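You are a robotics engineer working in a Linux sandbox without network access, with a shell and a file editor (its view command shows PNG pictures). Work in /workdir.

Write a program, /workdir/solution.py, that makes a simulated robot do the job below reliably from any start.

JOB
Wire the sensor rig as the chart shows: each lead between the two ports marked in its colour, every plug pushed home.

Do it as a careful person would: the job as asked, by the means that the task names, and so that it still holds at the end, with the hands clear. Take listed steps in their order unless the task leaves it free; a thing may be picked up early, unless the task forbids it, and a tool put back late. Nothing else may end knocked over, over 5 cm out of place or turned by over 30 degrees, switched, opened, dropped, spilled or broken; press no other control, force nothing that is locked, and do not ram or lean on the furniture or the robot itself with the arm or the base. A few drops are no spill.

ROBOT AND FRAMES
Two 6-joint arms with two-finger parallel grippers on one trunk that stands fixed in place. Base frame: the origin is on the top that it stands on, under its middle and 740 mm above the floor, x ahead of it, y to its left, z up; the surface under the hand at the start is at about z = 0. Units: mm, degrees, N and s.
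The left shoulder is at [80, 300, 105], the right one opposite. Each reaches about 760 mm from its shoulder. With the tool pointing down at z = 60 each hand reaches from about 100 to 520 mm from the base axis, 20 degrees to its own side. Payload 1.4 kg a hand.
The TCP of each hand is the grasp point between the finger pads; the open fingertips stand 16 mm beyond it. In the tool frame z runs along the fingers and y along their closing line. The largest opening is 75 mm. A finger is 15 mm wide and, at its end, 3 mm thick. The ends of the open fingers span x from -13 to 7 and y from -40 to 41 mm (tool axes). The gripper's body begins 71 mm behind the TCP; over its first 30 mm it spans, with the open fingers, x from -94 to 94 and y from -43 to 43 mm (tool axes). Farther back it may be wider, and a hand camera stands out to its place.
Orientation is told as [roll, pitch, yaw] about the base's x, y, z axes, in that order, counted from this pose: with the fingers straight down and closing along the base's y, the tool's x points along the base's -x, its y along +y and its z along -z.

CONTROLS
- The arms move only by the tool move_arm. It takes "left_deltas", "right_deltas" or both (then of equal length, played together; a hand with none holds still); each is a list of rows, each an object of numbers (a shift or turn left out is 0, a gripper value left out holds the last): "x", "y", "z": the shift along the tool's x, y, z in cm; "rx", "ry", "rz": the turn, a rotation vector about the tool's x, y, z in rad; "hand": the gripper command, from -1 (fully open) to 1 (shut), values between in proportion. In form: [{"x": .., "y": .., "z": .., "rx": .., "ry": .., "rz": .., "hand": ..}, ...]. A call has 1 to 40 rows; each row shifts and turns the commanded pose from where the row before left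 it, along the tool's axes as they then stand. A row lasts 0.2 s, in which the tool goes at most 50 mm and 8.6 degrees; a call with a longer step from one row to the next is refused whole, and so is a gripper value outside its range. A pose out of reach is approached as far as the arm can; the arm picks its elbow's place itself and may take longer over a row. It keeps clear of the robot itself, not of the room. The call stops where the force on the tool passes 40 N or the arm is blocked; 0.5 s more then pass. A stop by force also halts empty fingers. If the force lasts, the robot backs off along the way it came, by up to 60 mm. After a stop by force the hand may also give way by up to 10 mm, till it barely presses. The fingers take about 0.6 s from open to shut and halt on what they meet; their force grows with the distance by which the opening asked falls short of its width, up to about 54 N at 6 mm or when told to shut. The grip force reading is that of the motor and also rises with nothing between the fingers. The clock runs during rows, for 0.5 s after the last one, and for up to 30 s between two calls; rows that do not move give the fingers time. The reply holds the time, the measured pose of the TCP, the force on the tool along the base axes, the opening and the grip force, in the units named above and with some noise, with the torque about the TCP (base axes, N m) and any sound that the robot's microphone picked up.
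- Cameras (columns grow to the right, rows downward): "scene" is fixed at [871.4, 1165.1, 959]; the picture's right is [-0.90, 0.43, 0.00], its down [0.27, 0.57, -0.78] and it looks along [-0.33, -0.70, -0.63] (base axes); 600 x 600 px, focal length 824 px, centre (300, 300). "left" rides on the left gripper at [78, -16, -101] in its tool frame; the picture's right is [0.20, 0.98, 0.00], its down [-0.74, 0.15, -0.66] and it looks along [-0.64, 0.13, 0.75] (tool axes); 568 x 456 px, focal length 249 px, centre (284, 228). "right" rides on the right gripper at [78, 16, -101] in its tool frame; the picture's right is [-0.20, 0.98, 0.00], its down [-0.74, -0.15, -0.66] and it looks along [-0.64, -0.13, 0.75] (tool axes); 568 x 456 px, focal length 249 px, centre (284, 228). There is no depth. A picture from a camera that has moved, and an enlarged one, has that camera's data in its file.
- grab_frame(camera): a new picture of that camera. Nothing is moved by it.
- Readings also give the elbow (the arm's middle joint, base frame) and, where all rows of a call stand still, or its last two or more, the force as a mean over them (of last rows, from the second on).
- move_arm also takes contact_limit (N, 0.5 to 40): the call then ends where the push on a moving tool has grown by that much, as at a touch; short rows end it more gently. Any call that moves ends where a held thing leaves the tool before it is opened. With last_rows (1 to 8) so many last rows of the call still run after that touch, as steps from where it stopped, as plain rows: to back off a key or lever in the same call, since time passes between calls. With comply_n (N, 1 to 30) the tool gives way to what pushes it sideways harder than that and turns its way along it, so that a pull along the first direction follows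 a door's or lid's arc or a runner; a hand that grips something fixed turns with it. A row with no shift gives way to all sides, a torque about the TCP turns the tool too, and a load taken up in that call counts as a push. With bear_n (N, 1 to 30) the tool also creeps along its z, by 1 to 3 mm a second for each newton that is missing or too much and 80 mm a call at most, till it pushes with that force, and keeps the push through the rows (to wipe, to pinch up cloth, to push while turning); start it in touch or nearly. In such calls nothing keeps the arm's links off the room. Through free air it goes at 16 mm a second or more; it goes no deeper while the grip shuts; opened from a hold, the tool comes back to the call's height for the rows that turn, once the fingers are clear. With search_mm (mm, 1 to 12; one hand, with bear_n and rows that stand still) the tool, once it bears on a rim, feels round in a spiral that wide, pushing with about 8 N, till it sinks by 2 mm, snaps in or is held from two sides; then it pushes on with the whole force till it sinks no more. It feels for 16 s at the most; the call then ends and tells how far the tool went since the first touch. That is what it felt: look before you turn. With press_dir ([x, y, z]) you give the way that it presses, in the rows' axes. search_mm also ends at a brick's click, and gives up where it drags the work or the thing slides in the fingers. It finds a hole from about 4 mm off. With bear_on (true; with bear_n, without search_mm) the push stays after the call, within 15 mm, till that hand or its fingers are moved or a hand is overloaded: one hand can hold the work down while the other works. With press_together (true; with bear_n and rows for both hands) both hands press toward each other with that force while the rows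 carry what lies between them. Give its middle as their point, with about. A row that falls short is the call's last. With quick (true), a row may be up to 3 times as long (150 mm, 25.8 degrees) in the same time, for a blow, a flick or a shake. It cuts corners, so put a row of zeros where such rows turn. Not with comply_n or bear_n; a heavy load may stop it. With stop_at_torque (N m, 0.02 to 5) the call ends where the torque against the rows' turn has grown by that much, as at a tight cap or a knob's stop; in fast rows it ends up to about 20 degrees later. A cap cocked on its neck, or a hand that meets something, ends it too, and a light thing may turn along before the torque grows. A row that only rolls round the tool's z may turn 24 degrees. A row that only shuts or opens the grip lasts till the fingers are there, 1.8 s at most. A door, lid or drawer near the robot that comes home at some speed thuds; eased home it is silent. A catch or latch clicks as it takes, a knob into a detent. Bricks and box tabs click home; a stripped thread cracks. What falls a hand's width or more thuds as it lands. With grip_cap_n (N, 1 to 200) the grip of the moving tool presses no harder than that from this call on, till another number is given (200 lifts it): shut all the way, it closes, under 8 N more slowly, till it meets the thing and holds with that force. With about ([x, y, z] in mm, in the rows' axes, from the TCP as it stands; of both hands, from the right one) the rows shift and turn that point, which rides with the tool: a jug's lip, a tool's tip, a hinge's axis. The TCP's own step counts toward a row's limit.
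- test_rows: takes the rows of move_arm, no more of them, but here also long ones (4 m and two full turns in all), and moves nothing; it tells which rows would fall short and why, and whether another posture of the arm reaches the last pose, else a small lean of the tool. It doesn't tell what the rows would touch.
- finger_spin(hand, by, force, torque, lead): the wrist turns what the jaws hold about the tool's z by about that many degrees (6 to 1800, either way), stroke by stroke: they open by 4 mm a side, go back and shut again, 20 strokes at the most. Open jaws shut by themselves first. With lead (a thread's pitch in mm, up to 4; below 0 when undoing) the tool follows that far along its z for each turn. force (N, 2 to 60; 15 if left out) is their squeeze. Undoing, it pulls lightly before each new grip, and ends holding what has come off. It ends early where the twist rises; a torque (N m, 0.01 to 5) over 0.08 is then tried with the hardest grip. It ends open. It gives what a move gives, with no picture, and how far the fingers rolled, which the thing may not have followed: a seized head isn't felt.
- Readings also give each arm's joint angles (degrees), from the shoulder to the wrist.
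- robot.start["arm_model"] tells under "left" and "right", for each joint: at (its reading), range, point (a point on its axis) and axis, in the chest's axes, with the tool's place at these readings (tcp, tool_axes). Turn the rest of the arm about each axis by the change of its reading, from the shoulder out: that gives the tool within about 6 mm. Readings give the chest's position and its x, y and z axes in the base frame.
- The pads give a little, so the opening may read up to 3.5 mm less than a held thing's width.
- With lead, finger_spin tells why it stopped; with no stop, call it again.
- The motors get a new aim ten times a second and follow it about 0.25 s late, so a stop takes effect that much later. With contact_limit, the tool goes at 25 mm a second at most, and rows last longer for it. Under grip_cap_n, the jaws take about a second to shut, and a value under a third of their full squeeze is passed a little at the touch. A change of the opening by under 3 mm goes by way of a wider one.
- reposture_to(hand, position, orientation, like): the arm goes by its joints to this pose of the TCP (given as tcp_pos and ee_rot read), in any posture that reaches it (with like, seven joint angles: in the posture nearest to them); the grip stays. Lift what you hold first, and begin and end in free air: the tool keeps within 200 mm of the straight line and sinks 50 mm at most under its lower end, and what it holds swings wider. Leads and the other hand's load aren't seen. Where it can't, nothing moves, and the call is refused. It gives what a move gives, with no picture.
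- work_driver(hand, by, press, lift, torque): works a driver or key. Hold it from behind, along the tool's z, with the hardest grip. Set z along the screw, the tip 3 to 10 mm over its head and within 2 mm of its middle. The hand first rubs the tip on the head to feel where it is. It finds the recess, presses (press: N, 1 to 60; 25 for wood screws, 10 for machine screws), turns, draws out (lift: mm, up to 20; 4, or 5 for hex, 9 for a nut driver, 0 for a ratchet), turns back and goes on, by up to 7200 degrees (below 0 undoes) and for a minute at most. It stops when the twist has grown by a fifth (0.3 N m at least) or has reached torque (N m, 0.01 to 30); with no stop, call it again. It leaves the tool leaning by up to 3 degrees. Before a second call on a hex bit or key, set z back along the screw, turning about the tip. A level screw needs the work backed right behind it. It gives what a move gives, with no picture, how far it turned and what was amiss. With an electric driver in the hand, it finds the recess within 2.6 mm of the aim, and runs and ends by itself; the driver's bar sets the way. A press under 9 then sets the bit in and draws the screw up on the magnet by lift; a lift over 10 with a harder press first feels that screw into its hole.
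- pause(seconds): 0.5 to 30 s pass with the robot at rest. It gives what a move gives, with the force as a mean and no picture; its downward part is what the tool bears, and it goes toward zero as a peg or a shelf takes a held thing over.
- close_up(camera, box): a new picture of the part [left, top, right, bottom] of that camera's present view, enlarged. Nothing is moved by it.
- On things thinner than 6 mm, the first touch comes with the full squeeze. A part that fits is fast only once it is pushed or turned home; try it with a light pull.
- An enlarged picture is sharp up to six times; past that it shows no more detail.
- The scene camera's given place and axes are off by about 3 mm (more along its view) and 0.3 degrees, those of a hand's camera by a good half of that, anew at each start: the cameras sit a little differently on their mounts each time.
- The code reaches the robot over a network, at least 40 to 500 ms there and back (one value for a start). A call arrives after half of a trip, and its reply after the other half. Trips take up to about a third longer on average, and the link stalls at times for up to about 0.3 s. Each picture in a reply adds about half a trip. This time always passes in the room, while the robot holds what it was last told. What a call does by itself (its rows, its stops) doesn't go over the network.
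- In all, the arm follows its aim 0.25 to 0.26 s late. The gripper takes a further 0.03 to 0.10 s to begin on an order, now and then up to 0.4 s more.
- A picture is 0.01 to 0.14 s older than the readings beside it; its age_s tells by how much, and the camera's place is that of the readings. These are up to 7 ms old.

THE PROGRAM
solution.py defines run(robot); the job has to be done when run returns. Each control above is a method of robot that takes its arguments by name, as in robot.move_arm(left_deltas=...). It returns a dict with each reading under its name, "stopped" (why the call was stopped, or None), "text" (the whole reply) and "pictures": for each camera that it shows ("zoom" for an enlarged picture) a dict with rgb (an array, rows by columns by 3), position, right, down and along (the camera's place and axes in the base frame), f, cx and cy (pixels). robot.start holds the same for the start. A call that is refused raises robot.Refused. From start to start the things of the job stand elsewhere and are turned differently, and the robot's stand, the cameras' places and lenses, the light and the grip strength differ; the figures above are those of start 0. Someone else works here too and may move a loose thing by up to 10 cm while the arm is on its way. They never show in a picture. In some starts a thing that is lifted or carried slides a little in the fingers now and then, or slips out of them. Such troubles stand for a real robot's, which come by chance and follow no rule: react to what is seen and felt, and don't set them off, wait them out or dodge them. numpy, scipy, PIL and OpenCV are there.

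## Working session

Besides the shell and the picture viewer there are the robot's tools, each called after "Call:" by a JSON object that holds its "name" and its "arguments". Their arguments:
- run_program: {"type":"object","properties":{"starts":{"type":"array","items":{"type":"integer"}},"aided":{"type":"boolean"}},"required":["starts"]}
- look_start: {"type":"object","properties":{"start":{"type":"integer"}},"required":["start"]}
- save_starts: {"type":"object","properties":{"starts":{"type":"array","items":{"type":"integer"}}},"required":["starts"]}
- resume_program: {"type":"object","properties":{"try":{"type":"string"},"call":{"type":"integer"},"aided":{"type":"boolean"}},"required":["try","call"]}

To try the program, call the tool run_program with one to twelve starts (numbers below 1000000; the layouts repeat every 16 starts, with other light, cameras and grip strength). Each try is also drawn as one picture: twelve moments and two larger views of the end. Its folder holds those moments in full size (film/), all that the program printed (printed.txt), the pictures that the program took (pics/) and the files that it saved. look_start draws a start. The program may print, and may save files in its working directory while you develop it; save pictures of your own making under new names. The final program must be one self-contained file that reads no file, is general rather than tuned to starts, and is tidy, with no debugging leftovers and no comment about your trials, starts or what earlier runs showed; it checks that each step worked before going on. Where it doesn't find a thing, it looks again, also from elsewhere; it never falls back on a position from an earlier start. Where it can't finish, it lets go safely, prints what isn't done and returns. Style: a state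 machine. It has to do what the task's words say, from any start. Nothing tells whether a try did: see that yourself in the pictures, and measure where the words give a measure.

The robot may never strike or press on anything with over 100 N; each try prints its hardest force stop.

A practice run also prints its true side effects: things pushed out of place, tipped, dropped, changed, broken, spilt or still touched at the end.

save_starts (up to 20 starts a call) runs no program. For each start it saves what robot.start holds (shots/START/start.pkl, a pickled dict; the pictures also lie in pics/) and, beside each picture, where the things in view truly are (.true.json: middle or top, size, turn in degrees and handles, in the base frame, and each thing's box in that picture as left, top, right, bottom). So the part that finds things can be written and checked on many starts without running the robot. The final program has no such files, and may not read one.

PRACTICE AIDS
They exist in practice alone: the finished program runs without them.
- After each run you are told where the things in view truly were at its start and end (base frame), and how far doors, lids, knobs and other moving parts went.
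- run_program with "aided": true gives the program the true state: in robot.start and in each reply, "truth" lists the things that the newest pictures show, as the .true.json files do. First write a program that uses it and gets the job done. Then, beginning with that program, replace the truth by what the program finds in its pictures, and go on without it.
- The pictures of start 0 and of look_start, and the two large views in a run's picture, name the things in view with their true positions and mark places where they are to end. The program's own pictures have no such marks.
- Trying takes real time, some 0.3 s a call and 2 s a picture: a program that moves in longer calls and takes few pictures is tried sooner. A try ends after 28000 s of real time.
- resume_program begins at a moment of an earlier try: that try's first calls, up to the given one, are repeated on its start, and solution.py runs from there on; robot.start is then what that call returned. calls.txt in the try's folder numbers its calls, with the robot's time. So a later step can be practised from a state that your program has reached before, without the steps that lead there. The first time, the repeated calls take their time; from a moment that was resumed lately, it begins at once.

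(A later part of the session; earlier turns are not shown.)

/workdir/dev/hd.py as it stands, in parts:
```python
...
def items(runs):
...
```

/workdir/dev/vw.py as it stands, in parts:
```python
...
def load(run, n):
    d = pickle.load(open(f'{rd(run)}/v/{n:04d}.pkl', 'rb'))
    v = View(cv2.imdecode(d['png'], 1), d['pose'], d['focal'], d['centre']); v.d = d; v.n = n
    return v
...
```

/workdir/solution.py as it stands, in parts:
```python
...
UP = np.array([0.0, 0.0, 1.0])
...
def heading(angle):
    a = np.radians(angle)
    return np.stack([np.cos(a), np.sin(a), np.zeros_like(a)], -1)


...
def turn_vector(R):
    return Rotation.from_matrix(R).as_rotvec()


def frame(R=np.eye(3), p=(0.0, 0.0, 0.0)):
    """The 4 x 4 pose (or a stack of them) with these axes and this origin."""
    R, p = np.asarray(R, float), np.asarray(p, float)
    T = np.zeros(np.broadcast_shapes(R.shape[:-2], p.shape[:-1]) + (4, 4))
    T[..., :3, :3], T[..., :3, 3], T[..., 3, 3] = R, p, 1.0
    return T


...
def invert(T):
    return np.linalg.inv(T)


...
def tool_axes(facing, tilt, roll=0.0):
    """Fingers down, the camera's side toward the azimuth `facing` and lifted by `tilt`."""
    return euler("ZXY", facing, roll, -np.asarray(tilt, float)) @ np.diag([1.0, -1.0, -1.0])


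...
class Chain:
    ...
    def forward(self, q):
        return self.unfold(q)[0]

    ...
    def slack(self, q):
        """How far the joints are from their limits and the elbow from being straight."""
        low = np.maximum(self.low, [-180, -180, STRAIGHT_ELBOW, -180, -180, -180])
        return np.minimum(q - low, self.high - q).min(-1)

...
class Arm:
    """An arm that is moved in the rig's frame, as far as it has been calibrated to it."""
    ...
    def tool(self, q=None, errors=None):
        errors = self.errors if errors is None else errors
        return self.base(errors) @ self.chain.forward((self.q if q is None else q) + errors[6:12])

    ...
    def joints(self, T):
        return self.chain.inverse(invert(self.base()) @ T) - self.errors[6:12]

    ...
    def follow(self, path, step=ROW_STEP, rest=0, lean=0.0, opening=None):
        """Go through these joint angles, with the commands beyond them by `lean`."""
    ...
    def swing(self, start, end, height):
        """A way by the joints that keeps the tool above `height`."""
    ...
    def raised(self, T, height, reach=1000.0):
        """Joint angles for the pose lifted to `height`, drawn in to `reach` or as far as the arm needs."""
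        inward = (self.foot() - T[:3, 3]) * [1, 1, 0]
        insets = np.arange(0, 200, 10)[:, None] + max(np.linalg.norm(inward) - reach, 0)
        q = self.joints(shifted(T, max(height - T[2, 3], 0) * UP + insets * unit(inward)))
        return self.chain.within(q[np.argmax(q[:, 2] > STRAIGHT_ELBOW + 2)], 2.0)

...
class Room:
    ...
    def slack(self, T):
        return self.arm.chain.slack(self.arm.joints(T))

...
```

```bash
cd /workdir; cat src/2_view.py src/3_plug.py
```

```text
# ------------------------------------------------------------------- pictures

class View:
    """A picture and the pose of its camera."""

    def __init__(self, rgb, pose, focal, centre):
        self.rgb, self.pose, self.focal, self.centre = rgb, pose, focal, np.asarray(centre, float)
        self.size = np.array(rgb.shape[1::-1])

    @cached_property
    def shades(self):
        return self.rgb.astype(np.float32)

    def moved(self, pose):
        return View(self.rgb, pose, self.focal, self.centre)

    def local(self, points):
        return (np.asarray(points, float) - self.pose[:3, 3]) @ self.pose[:3, :3]

    def project(self, points):
        p = self.local(points)
        return self.centre + self.focal * p[..., :2] / np.maximum(p[..., 2:], 1.0)

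    def scale(self, points):
        """Pixels to the millimetre at these points."""
        return self.focal / np.maximum(self.local(points)[..., 2], 1.0)

    def shows(self, points, margin=0.0):
        u = self.project(points)
        inside = np.all((u >= margin) & (u <= self.size - 1 - margin), -1)
        return inside & (self.local(points)[..., 2] > 1.0)

    def rays(self, pixels):
        u = (np.asarray(pixels, float) - self.centre) / self.focal
        return np.concatenate([u, np.ones_like(u[..., :1])], -1) @ self.pose[:3, :3].T

    def on_level(self, pixels, height):
        rays, origin = self.rays(pixels), self.pose[:3, 3]
        return origin + rays * ((height - origin[2]) / np.minimum(rays[..., 2:], -1e-3))

    def flat(self, plane, half, step, image=None):
        """The picture as it lies on the x-y plane of the pose `plane`, and the grid there."""
        xs, ys = (np.arange(-h, h + step / 2, step) for h in half)
        grid = apply(plane, np.stack([*np.meshgrid(xs, ys), np.zeros((len(ys), len(xs)))], -1))
        image = self.rgb if image is None else image
        blur = 0.4 * step * self.scale(plane[:3, 3])
        if 0.6 < blur < 10:
            image = cv2.GaussianBlur(image, (0, 0), blur)
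        return cv2.remap(image, self.project(grid).astype(np.float32), None, cv2.INTER_LINEAR), grid


def camera_pose(picture):
    axes = np.array([picture["right"], picture["down"], picture["along"]], float).T
    return frame(Rotation.from_matrix(axes).as_matrix(), picture["position"])


def hsv(rgb):
    return cv2.split(cv2.cvtColor(rgb.astype(np.float32) / 255, cv2.COLOR_RGB2HSV))


def white_balance(rgb):
    """Gains that take a camera's colour cast off the wooden table."""
    hue, saturation, value = hsv(rgb)
    wood = (abs(hue - 36) < 14) & (abs(saturation - 0.47) < 0.2) & (abs(value - 0.62) < 0.33)
    if wood.mean() < 0.03:
        return np.ones(3)
    gains = WOOD / np.median(rgb[wood] / rgb[wood][:, :1], 0)
    return gains / gains.max()


def paint_mask(rgb, colour, leeway=0.0):
    middle, tolerance, least = PAINTS[colour]
    hue, saturation, value = hsv(rgb)
    mask = (abs(wrap(hue - middle)) < tolerance + leeway) & (saturation > least) & (saturation * value > 0.06)
    return mask.astype(np.uint8)


def paint_map(rgb, colour, leeway=0.0):
    """The paint as 1 and the rest as 0, but UNSURE where it is too dark to tell."""
    return np.where(paint_mask(rgb, colour, leeway), 1, UNSURE * (rgb.max(2) < 22)).astype(np.float32)


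def peaks(image, least, apart):
    """Sub-pixel places (column, row) and heights of an image's peaks, highest first."""
    tallest = cv2.dilate(image, np.ones((2 * apart + 1,) * 2, np.uint8))
    rows, cols = np.nonzero(((image >= tallest) & (image > least))[1:-1, 1:-1])
    found = []
    for r, c in sorted(zip(rows + 1, cols + 1), key=lambda at: -image[at]):
        if all(max(abs(c - u[0]), abs(r - u[1])) > apart for u, _ in found):
            shift = [0.5 * (a - b) / min(a + b - 2 * m, -1e-6)
                     for a, m, b in (image[r, c - 1:c + 2], image[r - 1:r + 2, c])]
            found.append((np.array([c, r]) + shift, float(image[r, c])))
    return found


def at_pixels(image, pixels):
    pixels = np.asarray(pixels, np.float32)
    rows = pixels.reshape(len(pixels) if pixels.ndim > 2 else 1, -1, 2)
    values = cv2.remap(np.asarray(image, np.float32), rows, None, cv2.INTER_LINEAR)
    return values.reshape(pixels.shape[:-1] + image.shape[2:])


# ---------------------------------------------------------- the rig, the chart

def rig_guesses(view):
    """Rough poses of the rig, from its red amplifier and its teal camera beside it."""
    image, grid = view.flat(frame(p=(300, 200, TOP / 2)), (600, 600), 4.0)
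    middles = {}
    for colour in ("red", "teal"):
        mask = cv2.morphologyEx(paint_mask(image, colour), cv2.MORPH_CLOSE, np.ones((3, 3)))
        mask = cv2.morphologyEx(mask, cv2.MORPH_OPEN, np.ones((5, 5)))
        _, _, stats, centres = cv2.connectedComponentsWithStats(mask)
        middles[colour] = [at_pixels(grid, c) for c, s in zip(centres[1:], stats[1:])
                           if 2000 < 16 * s[4] < 16000]
    for red, teal in product(middles["red"], middles["teal"]):
        if 75 < np.linalg.norm(teal - red) < 145:
            between_them = (AMPLIFIER.mean(0) + CAMERA_B.mean(0)) / 2
            yield placed(euler("Z", azimuth(teal - red)), between_them, (red + teal) / 2)


def port_pattern(kind, step, blur):
    """What a port looks like from above: a black hole in a thin white rim."""
    half = np.array(kind.rim) / 2
    x, y = np.meshgrid(*(np.arange(-n, n + 1) * step for n in np.round((half + 2.0) / step)))
    outside = np.maximum(abs(x) - half[0], abs(y) - half[1]) if kind is USB else np.hypot(x, y) - half[0]
    width = np.hypot(0.3, blur)
    rim = 0.2 / width * np.exp(-0.5 * (outside / width) ** 2)
    return (rim + 0.1 * np.tanh(outside / width)).astype(np.float32)


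def port_sightings(view, port, reach):
    """Places near where the port should be that look like it, each with its likeness."""
    step, kind = 0.25, PORT_KINDS[port]
    if not view.shows(PORTS[port], -reach * view.scale(PORTS[port])):
        return []
    pattern = port_pattern(kind, step, 0.7 / view.scale(PORTS[port]))
    half = (np.array(pattern.shape[::-1]) - 1) / 2 * step + reach
    image, _ = view.flat(frame(p=PORTS[port]), half, step, view.rgb.min(2))
    likeness = cv2.matchTemplate(image.astype(np.float32), pattern, cv2.TM_CCOEFF_NORMED)
    return [(PORTS[port] + [*(u * step - reach), 0], score) for u, score in peaks(likeness, 0.5, 8)[:3]]


def find_ports(view, reach):
    """The pixels of those ports that agree on one small shift, turn and scale of the rig."""
    seen = [(port, place, score) for port in range(len(PORTS))
            for place, score in port_sightings(view, port, reach)]
    if len(seen) < 3:
        return {}
    ports, places, scores = (np.array(column) for column in zip(*seen))
    model, found = PORTS[ports, :2] @ [1, 1j], places[:, :2] @ [1, 1j]
    slack, best, best_score = 1.0 + 0.12 * reach, {}, 0.0
    for a, b in product(range(len(seen)), repeat=2):
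        if ports[a] >= ports[b]:
            continue
        factor = (found[b] - found[a]) / (model[b] - model[a])
        misses = abs(found[a] + factor * (model - model[a]) - found)
        agreeing = {ports[i]: i for i in np.argsort(scores) if misses[i] < slack}
        score = sum(scores[i] - 0.3 * misses[i] / slack for i in agreeing.values())
        if abs(factor - 1) < 0.15 and len(agreeing) >= 3 and score > best_score:
            best, best_score = agreeing, score
    return {int(port): view.project(places[i]) for port, i in best.items()}


def refit_camera(view, pixels, freedom=20.0):
    """The view with its camera moved so that the ports fall on their pixels."""
    points, seen = PORTS[list(pixels)], np.array(list(pixels.values()))

    def misses(x):
        off = (view.moved(view.pose @ nudge(x)).project(points) - seen) / view.scale(points)[:, None]
        return np.r_[off.ravel() / 0.3, x[:3] / freedom, x[3:] / (0.1 * freedom)]

    return view.moved(view.pose @ nudge(least_squares(misses, np.zeros(6), loss="soft_l1").x))


def chart_pose(x):
    """The pose of the sheet's middle for its x, y, azimuth and a change of lean and height."""
    x, y, facing, lean, rise = np.moveaxis(np.asarray(x, float), -1, 0)
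    height = CHART_HALF[1] * np.sin(np.radians(CHART_LEAN + lean)) + rise
    return frame(euler("ZX", facing, CHART_LEAN + lean), np.stack([x, y, height], -1))


def chart_marks(view):
    """The pixels of round, coloured marks in white rims that stand behind the rig."""
    image, grid = view.flat(chart_pose(CHART_GUESS), CHART_HALF + (230, 60), 1.0)
    whiteness = image.min(2).astype(np.float32)
    ring = heading(np.arange(0, 360, 15))[:, :2]
    marks = []
    for colour in LEAD_COLOURS:
        mask = cv2.morphologyEx(paint_mask(image, colour), cv2.MORPH_CLOSE, np.ones((2, 2)))
        depth = cv2.GaussianBlur(cv2.distanceTransform(mask, cv2.DIST_L2, 5), (0, 0), 1.0)
        for u, radius in peaks(depth, 2.4, 8)[:80]:
            profile = at_pixels(whiteness, u + np.arange(radius, 2.2 * radius + 2, 0.5)[:, None, None] * ring)
            if radius < 9 and np.percentile(profile.max(0), 20) - at_pixels(whiteness, u) > 25:
                marks.append(view.project(at_pixels(grid, u)))
    return np.array(marks)


def find_chart(view):
    """The pose of the sheet whose drawn ports fall on the marks in the view, or None."""
    marks = chart_marks(view)
    if len(marks) < 7:
        return None

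    def offsets(x):
        sheets = chart_pose(x)
        points = CHART_PORTS @ np.swapaxes(sheets[..., :3, :3], -1, -2) + sheets[..., None, :3, 3]
        every = (view.project(points)[..., None, :] - marks) / view.scale(points)[..., None, None]
        nearest = np.argmin(np.sum(every ** 2, -1), -1)
        return np.take_along_axis(every, nearest[..., None, None], -2)[..., 0, :]

    trials = CHART_GUESS + np.array(list(product(range(-210, 211, 10), range(-60, 81, 10), range(-24, 25, 6), [0], [0])))
    scores = np.minimum(np.linalg.norm(offsets(trials), axis=-1), 20).sum(-1)
    fits = [least_squares(lambda x: np.r_[offsets(x).ravel(), x[3:] / 3], trial, loss="arctan", f_scale=5.0, max_nfev=20)
            for trial in trials[np.argsort(scores)[:6]]]
    best = min(fits, key=lambda fit: fit.cost).x
    return chart_pose(best) if np.sum(np.linalg.norm(offsets(best), axis=-1) < 3.0) >= 8 else None


def read_chart(view, sheet):
    """The two ports that are marked in each colour, or None if the view doesn't show them all."""
    wiring = {}
    for port, place in enumerate(apply(sheet, CHART_PORTS)):
        patch, _ = view.flat(frame(sheet[:3, :3], place), (2, 2), 0.5)
        hue, saturation, value = (part.item() for part in hsv(patch.mean((0, 1), keepdims=True)))
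        miss, colour = min((abs(wrap(hue - PAINTS[c][0])) / PAINTS[c][1], c) for c in LEAD_COLOURS)
        if miss > 1.3 or saturation < 0.6 * PAINTS[colour][2] or value < 0.2:
            return None
        wiring.setdefault(colour, []).append(port)
    paired = all(len(ports) == 2 and PORT_KINDS[ports[0]] is PORT_KINDS[ports[1]] for ports in wiring.values())
    return wiring if paired else None
# ---------------------------------------------------------- plugs in pictures
# A plug's pose has its origin in the body's middle, x toward the tip, y across the width.

Fit = namedtuple("Fit", "pose quality")

# The place between the pads where a plug is taken, in the tool's frame.
PINCH = np.array([-4.0, 0.0, 11.0])


def plug_parts(kind):
    """Points whose convex hulls are the body, the cable's sleeve and the metal tip."""
    def ring(x, radius):
        return heading(np.arange(0, 360, 15.0))[:, [2, 0, 1]] * radius + [x, 0, 0]

    ends, metal = (BODY / 2, BODY / 2 + kind.tip), np.array(kind.rim) / 2 - 1
    if kind is USB:
        ball = unit([v for v in product((0, 1, 2), repeat=3) if max(v) == 2])
        corner = np.array([BODY, kind.width, kind.thickness]) / 2 - 1.9 + 1.7 * ball
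        body = np.vstack([corner * signs for signs in product((-1, 1), repeat=3)])
        tip = np.array(list(product(ends, (-metal[1], metal[1]), (-metal[0], metal[0]))))
    else:
        body = np.vstack([ring(end * (BODY / 2 - 0.1 - inset), kind.width / 2 - 0.75 + inset)
                          for end in (-1, 1) for inset in (0, 0.6)])
        tip = np.vstack([ring(x, metal[0]) for x in ends])
    return body, np.vstack([ring(-BODY / 2, 3.6), ring(-BODY / 2 - SLEEVE, 2.3)]), tip


PARTS = {kind: plug_parts(kind) for kind in (USB, SYNC, POWER, JACK)}


def tip_of(kind):
    return np.array([BODY / 2 + kind.tip, 0.0, 0.0])


def seated(port, spin=0.0):
    """The pose of a plug that is home in its port."""
    return frame(euler("ZY", spin, 90.0), PORTS[port] + UP * BODY / 2)


def plug_angle(held):
    """How far a held plug points from the fingers' direction toward the camera's side."""
    return float(np.degrees(np.arctan2(held[0, 0], held[2, 0])))


def outline(view, pose, kind):
    """Points of the plug's model on the paint's outline, and the outward directions in the picture."""
    hulls = []
    for part in PARTS[kind]:
        pixels = view.project(apply(pose, part)).astype(np.float32)
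        order = cv2.convexHull(pixels, returnPoints=False)[:, 0]
        hulls.append((part[np.r_[order, order[0]]], pixels[np.r_[order, order[0]]]))
    if apply(invert(pose), view.pose[:3, 3])[0] < BODY / 2:
        hulls.pop()
    scale, points, normals = view.scale(pose[:3, 3]), [], []
    for loop, pixels in hulls[:2]:
        sides = np.diff(pixels, axis=0)
        walked = np.r_[0, np.cumsum(np.linalg.norm(sides, axis=1) + 1e-6)]
        marks = np.arange(0, walked[-1], 1.3 * scale)
        side = np.searchsorted(walked, marks, "right") - 1
        share = ((marks - walked[side]) / np.diff(walked)[side])[:, None]
        free = np.array([all(cv2.pointPolygonTest(other, place, True) < -0.8 * scale
                             for _, other in hulls if other is not pixels)
                         for place in (pixels[side] + share * sides[side]).tolist()])
        points.append((loop[side] + share * (loop[side + 1] - loop[side]))[free])
        normals.append(unit(sides[side][:, ::-1] * [1, -1] + 1e-9)[free])
    return np.vstack(points), np.vstack(normals)


def edge_offsets(view, mask, pixels, normals, reach):
    """How far along each normal the paint ends, in pixels; NaN where it doesn't within reach."""
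    reach, band = int(np.ceil(reach)), 4
    steps = np.arange(-reach - band, reach + band + 1)
    lines = pixels[:, None] + steps[None, :, None] * normals[:, None]
    total = np.cumsum(at_pixels(mask, lines), 1)
    drop = (2 * total[:, band:-band] - total[:, :-2 * band] - total[:, 2 * band:]) / band
    best = np.argmax(drop - 0.2 * abs(steps[band:-band]) / reach, 1)
    change = np.sum(np.diff(at_pixels(view.shades, lines), axis=1) ** 2, -1)
    middles = steps[:-1] + 0.5
    offsets = steps[band + best] + 0.5
    for _ in range(2):
        weights = change * np.exp(-0.5 * ((middles - offsets[:, None]) / 1.5) ** 2) + 1e-9
        offsets = weights @ middles / weights.sum(1)
    return np.where(drop[np.arange(len(best)), best] > 0.6, offsets, np.nan)


def fit_outline(view, mask, kind, expected, spread, start=(0, 0, 0, 0, 0, 0)):
    """Fit the plug's outline to the paint, with its pose within about `spread` of `expected`."""
    x, quality = np.array(start, float), 0.0
    for reach in (4.0, 2.5, 1.2, 0.7):
        pose = expected @ nudge(x)
        if not view.shows(pose[:3, 3]) or view.local(pose[:3, 3])[2] < 60:
            return Fit(pose, 0.0)
        points, normals = outline(view, pose, kind)
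        scale, pixels = view.scale(pose[:3, 3]), view.project(apply(pose, points))
        offsets = edge_offsets(view, mask, pixels, normals, max(reach * scale, 2))
        found = np.isfinite(offsets)
        if found.sum() < 12:
            return Fit(pose, 0.0)
        hidden = ~found & (at_pixels(mask, pixels) == UNSURE)
        levels, noise = (np.sum(pixels * normals, 1) + offsets)[found], max(0.14 * reach * scale, 0.7)

        def misses(y):
            off = np.sum(view.project(apply(expected @ nudge(y), points[found])) * normals[found], 1) - levels
            return np.r_[np.sign(off) * np.sqrt(np.log1p((off / noise) ** 2)), 2.5 * y / spread]

        result = least_squares(misses, x, x_scale=[1, 1, 1, 4, 3, 3], max_nfev=8, ftol=1e-3)
        x, quality = result.x, np.sum(abs(result.fun[:-6]) < 1.4) / (len(points) - 0.6 * hidden.sum())
    return Fit(expected @ nudge(x), quality)


def hull_mask(view, points, grow=0):
    """The pixels that the convex hull of these points covers."""
    mask = np.zeros(view.rgb.shape[:2], np.uint8)
    ahead = points[view.local(points)[:, 2] > 20]
    if len(ahead) > 2:
        hull = cv2.convexHull(np.clip(view.project(ahead), -2e4, 2e4).astype(np.int32))
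        cv2.fillConvexPoly(mask, hull, 1)
        if grow >= 1:
            cv2.polylines(mask, [hull], True, 1, 2 * int(grow))
    return mask > 0


def support(points):
    """The height of the table or the rig under these points."""
    heights = np.zeros(np.shape(points)[:-1])
    for low, high in BLOCKS:
        over = np.all((points[..., :2] > low[:2]) & (points[..., :2] < high[:2]), -1)
        heights = np.maximum(heights, over * high[2])
    return heights


def resting_place(view, pixel, lift):
    """Where a thing seen at this pixel is, if its middle is `lift` above what it lies on."""
    on_top = view.on_level(pixel, TOP + lift)
    if support(on_top) == TOP:
        return on_top
    return view.on_level(pixel, min(support(view.on_level(pixel, lift)), PLATE[1, 2]) + lift)


def lowered(view, pose, kind):
    """The pose moved along the line of sight until the plug rests on something, if that is near."""
    sight = pose[:3, 3] - view.pose[:3, 3]
    shifts = np.arange(-0.3, 0.07, 0.002)[:, None] * sight
    points = apply(pose, np.vstack([part[::3] for part in PARTS[kind]])) + shifts[:, None]
    depth = np.max([-points[..., 2]] + [-1.5 - box_distance(points, block) for block in BLOCKS[:-1]]
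                   + [-box_distance(points, PLATE)], 0).max(-1)
    return shifted(pose, shifts[np.argmax(depth > 0)]) if depth.max() > 0 else pose


def thick_spots(view, mask, kind):
    """Places where the paint is as thick as a plug's body, the most plug-like first."""
    mask = cv2.morphologyEx((mask > UNSURE).astype(np.uint8), cv2.MORPH_CLOSE, np.ones((2, 2), np.uint8))
    depth = cv2.GaussianBlur(cv2.distanceTransform(mask, cv2.DIST_L2, 5), (0, 0), 1.0)
    spots = []
    for pixel, radius in peaks(depth, 1.4, 3):
        place = resting_place(view, pixel, kind.thickness / 2)
        radius = (radius + 0.2) / view.scale(place)
        if 2.9 < radius < 1.1 * kind.width and all(np.linalg.norm(place - p) > 22 for _, p in spots):
            spots.append((abs(np.log(radius / (0.45 * kind.width))), place))
    return [place for _, place in sorted(spots, key=lambda spot: spot[0])]


def lying_poses(view, mask, kind, near):
    """The best poses for a plug that lies flat near this place, one for each way round."""
    image, grid = view.flat(frame(p=near), (48, 48), 1.0, mask.astype(np.float32))
    x, y = np.meshgrid(*[np.arange(-30.0, 31.0)] * 2)
    ranked = []
    for facing in np.arange(0, 360, 10.0):
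        along, across = np.moveaxis(np.stack([x, y], -1) @ euler("Z", facing)[:2, :2], -1, 0)
        outside = np.maximum(abs(along) - BODY / 2, abs(across) - kind.width / 2)
        sleeve = (abs(along + BODY / 2 + SLEEVE / 2) <= SLEEVE / 2 + 2) & (abs(across) < 3.5)
        pattern = np.where(sleeve | (outside < 0), 1.0, -0.7 * ((outside > 1.5) & (outside < 8)))
        scores = cv2.matchTemplate(image, pattern.astype(np.float32), cv2.TM_CCORR)
        _, score, _, (column, row) = cv2.minMaxLoc(scores)
        ranked.append((score, facing, grid[row + 30, column + 30]))
    ranked.sort(key=lambda entry: -entry[0])
    reverse = next(entry for entry in ranked if abs(wrap(entry[1] - ranked[0][1])) > 120)
    return [frame(euler("Z", facing), resting_place(view, view.project(place), kind.thickness / 2))
            for _, facing, place in (ranked[0], reverse)]


def fit_loose_plug(view, mask, kind, near):
    """The pose of a loose plug near this place: lying flat, or else on its edge or leaning."""
    def best(*fits):
        return max(fits, key=lambda fit: fit.quality)

    flat, rolls = lying_poses(view, mask, kind, near), 1.0 if kind is USB else 0.01
    spread = np.array([30, 30, 1.2, 5 * rolls, 3, 30])
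    fit = best(*(fit_outline(view, mask, kind, pose, spread) for pose in flat))
    if kind is USB and fit.quality < 0.85:
        edge = frame(euler("X", 90.0), UP * (kind.width - kind.thickness) / 2)
        fit = best(fit, *(fit_outline(view, mask, kind, pose @ edge, spread[[0, 2, 1, 3, 5, 4]]) for pose in flat))
    if fit.quality < 0.75:
        spread = np.array([30, 30, 20, 80 * rolls, 40, 30])
        leans = [(0, 35), (0, -35)] + [(45, 0), (-45, 0)] * (kind is USB)
        other = best(*(fit_outline(view, mask, kind, pose, spread, [0, 0, 0, roll, pitch, 0])
                       for pose in flat for roll, pitch in leans))
        if other.quality > fit.quality + 0.1:
            return Fit(lowered(view, other.pose, kind), other.quality)
    return fit


def contrast(view, direction, blur):
    """How sharply the picture changes along this direction, from 0 to 1."""
    shades = cv2.GaussianBlur(np.log(view.shades + 10), (0, 0), blur)
    slope = sum(cv2.Sobel(shades, cv2.CV_32F, *order) * part / 8 for order, part in zip(((1, 0), (0, 1)), direction))
    step = 2.5 * blur * np.linalg.norm(slope, axis=-1)
    return step / (step + 0.3)


def plug_edges(kind, on_edge):
    """Edges of a plug that is seen from its z side, as rows of points.

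    Each end of a part gives its near and its far rim; then come the parts' flanks.
    """
    order = slice(None, None, -1 if on_edge else 1)
    body = np.array([kind.width, kind.thickness])[order] / 2 - 0.4
    metal = np.array(kind.rim[::-1])[order] / 2 - 1
    end, tip, flat = BODY / 2 - 0.4, BODY / 2 + kind.tip, kind is USB

    def rims(x, half, across, flat):
        across = np.array(across)
        rise = half[1] * (1.0 if flat else np.sqrt(1 - across ** 2))
        return [np.stack(np.broadcast_arrays(x, half[0] * across, side * rise), -1) for side in (1, -1)]

    def flanks(xs, halves, rise):
        return [np.linspace(*np.c_[xs, np.multiply(side, halves), [side * rise * flat] * 2], 6) for side in (-1, 1)]

    middle, sides = np.linspace(-0.6, 0.7, 6), np.outer((-1, 1), np.array([0.55, 0.65, 0.75]) + 0.17 * flat).ravel()
    ends = (rims(tip - 0.2, metal * (1.0 if flat else 0.5), middle, flat) + rims(end, body, sides, flat)
            + rims(-end, body, (-0.7, -0.6, 0.6, 0.68, 0.76, 0.84), flat) + rims(-end, body, middle, flat)
            + rims(-BODY / 2 - SLEEVE, (2.4, 2.4), middle, False))
    return np.array(ends + flanks((tip - 2, tip - 0.5 * kind.tip), [metal[0]] * 2, metal[1])
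                    + flanks((13, 8), [body[0] + 0.3] * 2, body[1] - 1.3) + flanks((-19, -24), (3.1, 2.4), 0)
                    + [np.linspace((-12, 0, body[1]), (10, 0, body[1]), 6)])


def fit_held_plug(view, mask, kind, tool, expected, spread):
    """The held plug's pose in the tool's frame, from the edges of its parts.

    It may differ from the expected pose by about `spread`: in its angle, along its axis,
    across it and toward a finger.  The quality is how much of it shows the paint.
    """
    on_edge = abs(expected[1, 1]) < 0.7
    roll = frame(euler("X", 90.0 * on_edge))
    expected, camera = expected @ invert(roll), apply(invert(tool), view.pose[:3, 3])
    edges = plug_edges(kind, on_edge) * [1, 1, np.sign(apply(invert(expected), camera)[2])]
    middle, ahead = view.project(apply(tool @ expected, [(0, 0, 0), (5, 0, 0)]))
    along, scale = unit(ahead - middle), view.scale(apply(tool, PINCH))
    nose = np.array([BODY / 2, 0, 0])
    sight = unit(apply(expected, nose) - camera)
    moves = np.array([unit(np.cross([0, 1, 0], sight)), sight, [0, 1, 0]])

    def poses_of(x):
        return placed(euler("Y", x[:, 0]) @ expected[:3, :3], nose, apply(expected, nose) + x[:, 1:] @ moves)

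    def judge(x, blur):
        poses = poses_of(x)
        world = tool @ poses
        pixels = view.project(np.einsum("nij,kmj->knmi", world[:, :3, :3], edges, optimize=True) + world[:, None, :3, 3])
        before = np.sum((camera - poses[:, :3, 3]) * poses[:, :3, 0], -1)[:, None, None]
        tip, front, rear = (np.where(shows, pixels[far], pixels[far - 1]) for shows, far in (
            (before > tip_of(kind)[0], 1), (before > BODY / 2, 3), (before < -BODY / 2, 5)))
        ends, sides = contrast(view, along, blur), contrast(view, along[::-1] * [1, -1], blur)
        soft, step = cv2.GaussianBlur(mask, (0, 0), blur), 2 * blur * along
        terms = [(10, ends, tip), (10, ends, front), (8, ends, rear), (8, ends, pixels[6]), (10, ends, pixels[8]),
                 (8, soft, front - step), (-8, soft, front + step), (4, soft, rear + step), (-4, soft, rear - step),
                 (6, soft, pixels[16])] + [(5, sides, flank) for flank in pixels[10:16]]
        shift = (poses[:, :3, 3] - expected[:3, 3]) @ expected[:3, :3]
        strays = np.c_[x[:, 0], shift[:, [0, 2, 1]]] / spread
        return (sum(weight * at_pixels(image, places).mean(-1) for weight, image, places in terms)
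                - 0.5 * np.sum(strays ** 2, -1)), at_pixels(mask, pixels[16]).mean(-1)

    random = np.random.default_rng(0)
    x = random.normal(size=(8000, 4)) * [1.3 * spread[0], spread[1] + 0.3 * spread[0], spread[2], spread[3]]
    for blur, kept in ((1.0, 150), (0.6, 80), (0.35, 40), (0.22, 25), (0.16, 15)):
        scores, paint = judge(x, max(blur * scale, 0.8))
        best = np.argsort(-scores)[:kept]
        pose, quality = poses_of(x[best[:10]].mean(0, keepdims=True))[0], paint[best[0]]
        x = x[random.choice(best, 2500)] + random.normal(size=(2500, 4)) * blur * [3, 0.6, 2.5, 0.5]
    return Fit(pose @ roll, quality)
```

```bash
cd /workdir; cat dev/dbg.py; cat dev/probe.py; cat dev/lg.sh; cat dev/vw.py; ls runs | tail -30; ls runs/022_start5; cat runs/022_start5/calls.txt | head -20 | cut -c1-250
```

```text
# ======================= development wrapper (never part of the final file)
import pickle, os, time, traceback, json
np.set_printoptions(precision=1, suppress=True, linewidth=200)
CFG = json.load(open('/workdir/dev/cfg.json'))
START = os.path.basename(os.getcwd()).split('start')[-1]
CFG.update(CFG.get('by', {}).get(START, {}))
class Proxy:
    def __init__(s, robot, n=0):
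        s._r, s.n, s.t, s.truth, s.Refused = robot, n, 0, None, robot.Refused
        s.start = robot.start
    def __getattr__(s, name):
        def f(**kw):
            s.n += 1
            r = getattr(s._r, name)(**kw); s.t = r.get('time_s', s.t)
            if r.get('truth'): s.truth = r['truth']
            if r.get('heard'): log('  heard', r['heard'])
            if r.get('stopped'): log('  STOPPED', r['stopped'])
            for k in r:
                if 'out of reach' in k: log('  SHORT', k, r[k])
            return r
        return f
LOG = open('log.txt', 'w'); PX = None; JOB = None; NV = [0]; MOVES = []
def log(*a):
    LOG.write(f'[{PX.n:4d} {PX.t:6.1f}] ' + ' '.join(f'{x:.2f}' if isinstance(x, float) else str(x) for x in a) + '\n'); LOG.flush()
def pp(T): return f'{T[:3,3]} az {azimuth(T[:3,0]):.0f} el {np.degrees(np.arcsin(T[2,0])):.0f} roll {np.degrees(np.arcsin(T[2,1])):.0f}'
def truth_near(T):
    if not PX.truth: return ''
    c = apply(T, [(JOB.kind.tip - 10) / 2, 0, 0]); B = JOB.arm.base()
    things = PX.truth['things'] if isinstance(PX.truth, dict) else PX.truth
    ts = [t for t in things if t['name'] == JOB.colour + ' plug' and 'centre' in t]
    if not ts: return 'T none'
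    t = min(ts, key=lambda t: np.linalg.norm(apply(B, t['centre']) - c))
    return f"T dz {c[2] - t['centre'][2]:.1f} dxy {(c - apply(B, t['centre']))[:2].round()} tilt {np.degrees(np.arccos(-T[2, 0])):.1f}/{t.get('tilt')}"
def wrapf(owner, name, after):
    f = owner[name] if isinstance(owner, dict) else getattr(owner, name)
    def g(*a, **k):
        t = time.process_time(); r = f(*a, **k); after(r, time.process_time() - t, *a, **k); return r
    if isinstance(owner, dict): owner[name] = g
    else: setattr(owner, name, g)
def save_view(v, dt, eyes, cam, *a):
    v.n = PX.n; os.makedirs('v', exist_ok=True); A = eyes.arm
    pickle.dump(dict(png=cv2.imencode('.png', v.rgb, [cv2.IMWRITE_PNG_COMPRESSION, 1])[1], pose=v.pose, focal=v.focal, centre=v.centre, cam=cam, tool=A.tool(), q=A.q, opening=A.opening,
                     colour=JOB.colour, port=JOB.port, held=JOB.held, standing=dict(JOB.room.standing), chart=JOB.room.chart, base=A.base(), truth=PX.truth), open(f'v/{PX.n:04d}.pkl', 'wb'))
wrapf(Eyes, 'look', save_view); wrapf(Eyes, 'look_at', save_view)
G = globals()
wrapf(G, 'fit_loose_plug', lambda r, dt, v, m, k, near: log(f'  loose v{v.n} q {r.quality:.2f}', pp(r.pose), f'({dt:.1f}s)', truth_near(r.pose)))
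wrapf(G, 'fit_held_plug', lambda r, dt, v, m, k, *a: log(f'  held v{v.n} q {r.quality:.2f} phi {plug_angle(r.pose):.1f} c', r.pose[:3, 3], 'tip', apply(r.pose, tip_of(k)), 'o', JOB.arm.opening, f'({dt:.1f}s)', truth_near(JOB.arm.tool() @ r.pose)))
wrapf(G, 'thick_spots', lambda r, dt, v, m, k: log(f'  spots v{v.n}', [p[:2].round().astype(int).tolist() for p in r][:8]))
wrapf(G, 'find_ports', lambda r, dt, v, reach: log(f'  ports {len(r)} reach {reach} miss', np.round(max([np.linalg.norm(v.on_level(u, TOP) - PORTS[p]) for p, u in r.items()] or [0]), 1), f'({dt:.1f}s)'))
wrapf(G, 'read_chart', lambda r, dt, v, g: log('  chart', r, pp(g)))
wrapf(G, 'port_sightings', lambda r, dt, v, p, reach: JOB.held is not None and log('  port', [(np.round(a - PORTS[p], 1)[:2].tolist(), round(b, 2)) for a, b in r]))
wrapf(Arm, 'learn', lambda r, dt, a, v, px: log('  learn', a.errors.round(2).tolist(), f'({dt:.1f}s)'))
wrapf(Room, 'grasp', lambda r, dt, *a: log('  grasp', r and (pp(r.pose), r.opening, round(r.cost), r.usable).__repr__(), f'({dt:.1f}s)'))
wrapf(Room, 'turning', lambda r, dt, *a: log('  turning', r and (WALLS[r.site], pp(r.poses[0])).__repr__(), f'({dt:.1f}s)'))
wrapf(Room, 'lay_down', lambda r, dt, *a: log('  laydown', None if r is None else pp(r), f'({dt:.1f}s)'))
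def after_follow(r, dt, A, path, step=ROW_STEP, rest=0, lean=0.0, opening=None):
    T, W = A.tool(), A.tool(path[-1]); MOVES.append((PX.n, np.array(path), A.trim.copy(), np.array(lean), A.q.copy(), r, rest))
    extra = '' if JOB.held is None else f"tip {apply(T @ JOB.held, tip_of(JOB.kind))}"
    log('    move', pp(W), 'err', T[:3, 3] - W[:3, 3], f'{separation(T, W)[1]:.1f}deg', 'LEAN' if np.any(lean) else '', 'o', A.opening, extra)
wrapf(Arm, 'follow', after_follow)
wrapf(Arm, 'grip', lambda r, dt, A, o, cap=None: log('    grip', o, cap, '->', A.opening))
def snapshot(job, name):
    d = lambda o, skip: {k: v for k, v in o.__dict__.items() if k not in skip}
    os.makedirs('st', exist_ok=True)
    pickle.dump(dict(state=name, job=d(job, ('robot', 'arm', 'eyes', 'room', 'sounds')), arm=d(job.arm, ('robot', 'sounds', 'chain')), eyes=d(job.eyes, ('robot', 'arm', 'first')), room=d(job.room, ('arm',))), open(f'st/{PX.n:04d}.pkl', 'wb'))
def run(robot):
    global PX, JOB
    cv2.setNumThreads(1)
    PX = Proxy(robot); res = None
    if 'arm_model' not in robot.start or CFG.get('resume'):
        res = CFG['resume']; PX.start = pickle.load(open(f'/workdir/{res[0]}/start.pkl', 'rb')); PX.n = res[1]
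    pickle.dump(dict(PX.start), open('start.pkl', 'wb'))
    JOB = job = Job(PX); state = job.prepare
    if res:
        S = pickle.load(open(f'/workdir/{res[0]}/st/{res[1]:04d}.pkl', 'rb'))
        for k, o in dict(job=job, arm=job.arm, eyes=job.eyes, room=job.room).items(): o.__dict__.update(S[k])
        state = getattr(job, CFG.get('state') or S['state'])
    if CFG.get('order'): ORDER[:] = CFG['order']
    G.update(CFG.get('set', {}))
    log(os.getcwd())
    t0 = time.time(); seq = []; n0 = len(job.room.standing); tt = None
    try:
        while state is not None:
            name = state.__name__; snapshot(job, name); tt = PX.t if tt is None or tt == 0 else tt
            log('STATE', name, job.colour, job.port); seq.append(name if name != 'choose' else '|')
            if name == 'choose' and CFG.get('film', True) and job.room.standing:
                v = job.eyes.look_at('scene', np.array([0, -30., 0]), 300); cv2.imwrite(f'film_{PX.n:04d}.jpg', v.rgb[..., ::-1])
            if name == CFG.get('stop') or len(job.room.standing) - n0 >= CFG.get('plugs', 99) and name == 'choose' and job.open_ports() or PX.t - tt > CFG.get('time', 1e9): break
            state = job.step(state)
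    except Exception:
        log(traceback.format_exc()); print(traceback.format_exc()[-700:])
    pickle.dump(MOVES, open('moves.pkl', 'wb'))
    print(f'plugs {len(job.room.standing)} setbacks {job.setbacks} sim {PX.t:.0f}s real {time.time() - t0:.0f}s cpu {time.process_time():.0f}s')

import pickle, json, re
def run(robot):
    A = Arm(robot, 'left', []); B = Arm(robot, 'right', [])
    Job(robot).prepare()
    foot = A.foot()
    A.follow([A.raised(A.tool(), 150)] + A.swing(A.raised(A.tool(), 150), A.joints(frame(tool_axes(135, -10), foot + 300 * heading(-45.) + 150 * UP)), 150), rest=1)
    def rows_of(poses):
        rows, last = [], A.aim
        for P in poses:
            c = invert(last) @ P; rows.append(dict(zip(("x", "y", "z", "rx", "ry", "rz"), np.r_[c[:3, 3] / 10, turn_vector(c[:3, :3])].tolist()))); last = P
        return rows
    out = []; n = 0
    for az, slew, tilt, z in list(product((-95.,), (-110, -80, -50, -25, 0, 25, 50, 80, 110), (-30, -10, 5, 25), (15,))) + list(product((-95.,), (-80, -25, 25, 80), (-10, 15), (60, 130))) + list(product((-120., -60., -20., 30.), (-50, 0, 50), (5,), (15,))):
        R = tool_axes(az + 180 + slew, tilt)
        first = frame(R, foot + 250 * heading(az) + z * UP); mid = frame(tool_axes(az + 180, -10), foot + 240 * heading(az) + 130 * UP)
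        poses = list(A.chain.forward(A.goal + np.linspace(0, 1, 4)[1:, None] * (A.joints(mid) - A.goal))) + list(between(mid, first, [.33, .66, 1]))
        rs = list(range(240, 50, -6)); poses += [frame(R, foot + r * heading(az) + z * UP) for r in rs]
        rep = robot.test_rows(left_deltas=rows_of(poses))
        if n < 2: print({k: v for k, v in rep.items() if k != 'pictures'})
        n += 1; out.append((az, slew, tilt, z, rs, np.array(poses), rep['text']))
    pickle.dump(out, open('probe.pkl', 'wb')); pickle.dump(dict(robot.start), open('start.pkl', 'wb'))
#!/bin/bash
# lg.sh run_start from to [pattern to drop]
r=$(printf "/workdir/runs/%03d_start%s" ${1%_*} ${1#*_})
awk -v a=${2:-0} -v b=${3:-99999} '{n=substr($0,2,4)+0} n>=a && n<=b' $r/log.txt | grep -vE "${4:-^XXX}" | sed -E 's/ +/ /g; s/\[ /[/g; s/ \]/]/g' | cut -c1-170
"""helpers: load the program's source and saved views"""
import glob, pickle, os, sys, cv2, numpy as np
np.set_printoptions(precision=2, suppress=True, linewidth=200)
exec(''.join(open(f).read() for f in sorted(glob.glob('/workdir/src/[0-9]*.py'))))
def rd(run):
    if os.path.isdir(run): return run
    a, b = run.split('_'); return f'/workdir/runs/{int(a):03d}_start{b}'
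def load(run, n):
    d = pickle.load(open(f'{rd(run)}/v/{n:04d}.pkl', 'rb'))
    v = View(cv2.imdecode(d['png'], 1), d['pose'], d['focal'], d['centre']); v.d = d; v.n = n
    return v
def numbers(run): return sorted(int(os.path.basename(f)[:4]) for f in glob.glob(rd(run) + '/v/*.pkl'))
def sheet(ims, cols, out='/workdir/v/a.png', labels=None, h=None):
    if h: ims = [cv2.resize(i, None, fx=h / i.shape[0], fy=h / i.shape[0], interpolation=cv2.INTER_AREA) for i in ims]
    H = max(i.shape[0] for i in ims); W = max(i.shape[1] for i in ims); rows = (len(ims) + cols - 1) // cols
    M = np.zeros((rows * H, cols * W, 3), np.uint8)
    for k, i in enumerate(ims):
        i = np.ascontiguousarray(i if i.ndim == 3 else cv2.cvtColor(i, cv2.COLOR_GRAY2RGB))
        if labels: cv2.putText(i, str(labels[k]), (4, 14), 0, 0.5, (0, 0, 0), 3); cv2.putText(i, str(labels[k]), (4, 14), 0, 0.5, (255, 255, 0), 1)
        M[k // cols * H:k // cols * H + i.shape[0], k % cols * W:k % cols * W + i.shape[1]] = i
    cv2.imwrite(out, M[..., ::-1])
def draw(im, v, pose, kind, col=(255, 255, 255)):
    for part in PARTS[kind]:
        hull = cv2.convexHull((v.project(apply(pose, part)) * 16).astype(np.int32)); cv2.polylines(im, [hull], True, col, 1, cv2.LINE_AA, 4)
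    t = v.project(apply(pose, [[15, 0, 0], tip_of(kind)])) * 16; cv2.line(im, tuple(t[0].astype(int)), tuple(t[1].astype(int)), col, 1, cv2.LINE_AA, 4)
if __name__ == '__main__':
    # vw.py cols height run:n,n,n run:n-m ...
    cols, h = int(sys.argv[1]), int(sys.argv[2]); ims, labels = [], []
    for a in sys.argv[3:]:
        run, ns = a.split(':'); al = numbers(run)
        for part in ns.split(','):
            sel = [n for n in al if int(part.split('-')[0]) <= n <= int(part.split('-')[-1])]
            for n in sel:
                v = load(run, n); im = v.rgb.copy(); ims.append(im); labels.append(f'{run}:{n}')
    sheet(ims, cols, labels=labels, h=h)
014_start0
015_start0
016_start0
017_start0
018_start0
018_start1
018_start10
018_start12
018_start2
018_start3
018_start4
018_start5
018_start6
018_start7
018_start8
018_start9
019_start0
019_start1
019_start3
019_start5
020_start0
020_start1
020_start2
020_start3
020_start4
020_start5
020_start7
020_start8
021_start5
022_start5
calls.txt
film
film.png
pics
printed.txt
probe.pkl
solution.py
start.pkl
1 4.3 s move_arm
2 6.9 s move_arm
3 7.1 s test_rows
4 7.3 s test_rows
5 7.5 s test_rows
6 7.7 s test_rows
7 7.9 s test_rows
8 8.1 s test_rows
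9 8.3 s test_rows
10 8.5 s test_rows
11 8.7 s test_rows
12 9.0 s test_rows
13 9.2 s test_rows
14 9.4 s test_rows
15 9.6 s test_rows
16 9.8 s test_rows
17 10.0 s test_rows
18 10.2 s test_rows
19 10.4 s test_rows
20 10.6 s test_rows
```

View /workdir/runs/022_start5/film.png

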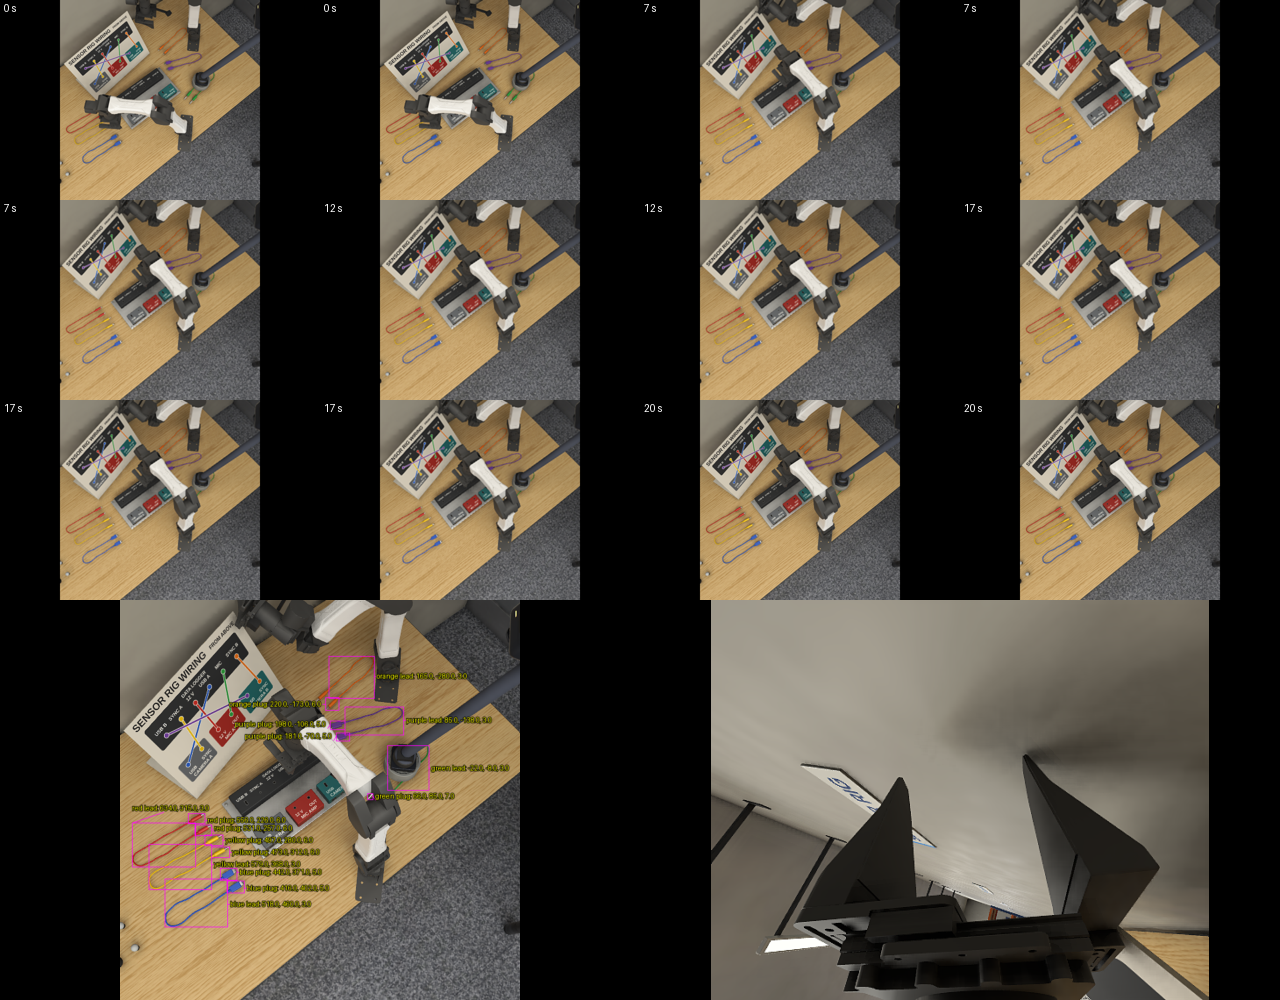

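```bash
cd /workdir; cat runs/022_start5/printed.txt | cut -c1-1500; ls runs/022_start5/film; python3 -c "
import pickle,numpy as np
s=pickle.load(open('runs/022_start5/start.pkl','rb'))
print(s['arm_model']['right'])
print({k:v for k,v in s.items() if k not in ('pictures','arm_model','text')})
"
```

```text
The right arm could not be parked.
{'stopped': None, 'text': "left hand would fall short: row 3, 4, 5, 6, 7, 8, 9, 10, 11, 12, 13, 14, 15, 16, 17, 18, 19, 20, 21, 22, 23, 24, 25, 26, 27, 28, 29, 30, 31, 32, 33, 34, 35, 36, 37, 38 (row 3: the arm would meet the robot's body; short by 11.0 mm and 2.0 degrees; no clear posture reaches the last pose from here)", 'left hand would fall short': "row 3, 4, 5, 6, 7, 8, 9, 10, 11, 12, 13, 14, 15, 16, 17, 18, 19, 20, 21, 22, 23, 24, 25, 26, 27, 28, 29, 30, 31, 32, 33, 34, 35, 36, 37, 38 (row 3: the arm would meet the robot's body; short by 11.0 mm and 2.0 degrees; no clear posture reaches the last pose from here)"}
{'stopped': None, 'text': "left hand would fall short: row 3, 4, 5, 6, 7, 8, 9, 10, 11, 12, 13, 14, 15, 16, 17, 18, 19, 20, 21, 22, 23, 24, 25, 26, 27, 28, 29, 30, 31, 32, 33, 34, 35, 36, 37, 38 (row 3: the arm would meet the robot's body; short by 11.0 mm and 2.0 degrees; no clear posture reaches the last pose from here)", 'left hand would fall short': "row 3, 4, 5, 6, 7, 8, 9, 10, 11, 12, 13, 14, 15, 16, 17, 18, 19, 20, 21, 22, 23, 24, 25, 26, 27, 28, 29, 30, 31, 32, 33, 34, 35, 36, 37, 38 (row 3: the arm would meet the robot's body; short by 11.0 mm and 2.0 degrees; no clear posture reaches the last pose from here)"}
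00_0s.png
01_0s.png
02_7s.png
03_7s.png
04_7s.png
05_12s.png
06_12s.png
07_17s.png
08_17s.png
09_17s.png
10_20s.png
11_20s.png
{'at': [0.44, 5.14, 0.0, 99.39, 76.91, 89.72, 0.25], 'range': [[-148.0, 173.0], [-88.0, 118.0], [0.0, 0.0], [2.0, 175.0], [-88.0, 88.0], [2.0, 178.0], [-118.0, 118.0]], 'point': [[60.0, -300.0, -40.9], [80.0, -299.8, 0.0], [80.0, -299.8, 0.0], [103.7, -299.6, 263.0], [355.9, -297.7, 259.6], [393.5, -297.4, 184.6], [353.1, -297.6, 150.3]], 'axis': [[0.0, 0.0, 1.0], [-0.0077, 1.0, 0.0], [0.0, 0.0, 0.0], [-0.0077, 1.0, 0.0], [-0.0077, 1.0, 0.0], [-0.9997, -0.0077, 0.0253], [-0.0254, 0.0046, -0.9997]], 'slides': [False, False, False, False, False, False, False], 'tcp': [305.8, -297.1, 20.5], 'tool_axes': [[-0.9997, -0.0033, 0.0254], [-0.0031, 1.0, 0.0047], [-0.0254, 0.0046, -0.9997]]}
{'stopped': None, 'time_s': 0.0, 'left_tcp_pos': [395.8, 297.2, 118.7], 'left_ee_rot': [-0.2, 1.6, 0.0], 'left_contact_force': [-0.3, -0.5, 0.8], 'left_wrist_torque': [0.0, 0.03, -0.01], 'left_opening': 75.0, 'left_grip_force': 0.1, 'left_joint angles': [0.3, 25.8, 0.0, 74.6, 81.3, 89.8, 0.3], 'left_elbow': [195.3, 298.0, 343.2], 'right_tcp_pos': [305.9, -297.1, 125.6], 'right_ee_rot': [0.3, 1.5, 0.2], 'right_contact_force': [1.5, 0.6, 0.4], 'right_wrist_torque': [0.01, 0.06, -0.01], 'right_opening': 75.2, 'right_grip_force': 0.1, 'right_joint angles': [0.4, 5.1, 0.0, 99.4, 76.9, 89.7, 0.3], 'right_elbow': [105.0, -300.2, 368.2], 'chest position': [0.1, -0.2, 105.1], 'chest axes': [[1.0, 0.0, 0.0], [0.0, 1.0, 0.0], [0.0, 0.0, 1.0]]}
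```

```bash
cd /workdir; cat > dev/probe.py <<'EOF'

import pickle, json, re
def run(robot):
    A = Arm(robot, 'left', []); B = Arm(robot, 'right', [])
    stops = np.vstack([B.q, [(45, -28, 110, 80, 90, 0), (45, -35, 85, 15, 90, 0), (45, -18, 45, -10, 90, 0)]])
    B.follow([q for start, end in zip(stops, stops[1:]) for q in np.linspace(start, end, 14)])
    foot = A.foot()
    A.follow([A.raised(A.tool(), 150)] + A.swing(A.raised(A.tool(), 150), A.joints(frame(tool_axes(135, -10), foot + 300 * heading(-45.) + 150 * UP)), 150), rest=1)
    def rows_of(poses):
        rows, last = [], A.aim
        for P in poses:
            c = invert(last) @ P; rows.append(dict(zip(("x", "y", "z", "rx", "ry", "rz"), np.r_[c[:3, 3] / 10, turn_vector(c[:3, :3])].tolist()))); last = P
        return rows
    out = []; rng = np.random.default_rng(1)
    while len(out) < 420:
        z = rng.choice([15., 15., 50., 120.]); slew = rng.uniform(-105, 105); tilt = rng.uniform(-30, 25)
        if len(out) % 2:   # toward own foot
            az = rng.uniform(-60, 10); rs = np.arange(250, 40, -6.); azs = np.full_like(rs, az)
        else:              # round toward the mast
            r = rng.uniform(150, 400); azs = -48 - np.arange(35) * np.degrees(6 / r) * max(1, r / 220); rs = np.full_like(azs, r)
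        P = frame(tool_axes(azs + 180 + slew, tilt), foot + rs[:, None] * heading(azs) + z * UP)
        q = A.joints(P)
        if A.chain.slack(q[0]) < 2: continue
        ok = np.cumprod(np.minimum(q - A.chain.low, A.chain.high - q).min(-1) > 1).astype(bool); P = P[ok]
        poses = list(A.chain.forward(A.goal + np.linspace(0, 1, 6)[1:-1, None] * (q[0] - A.goal))) + list(P)
        rep = robot.test_rows(left_deltas=rows_of(poses))
        out.append((np.array(poses), rep['text']))
    pickle.dump(out, open('probe.pkl', 'wb')); pickle.dump(dict(robot.start), open('start.pkl', 'wb'))
EOF
cat src/[0-9]*.py dev/probe.py > solution.py; python3 -m py_compile solution.py
```

```text
(no output)
```

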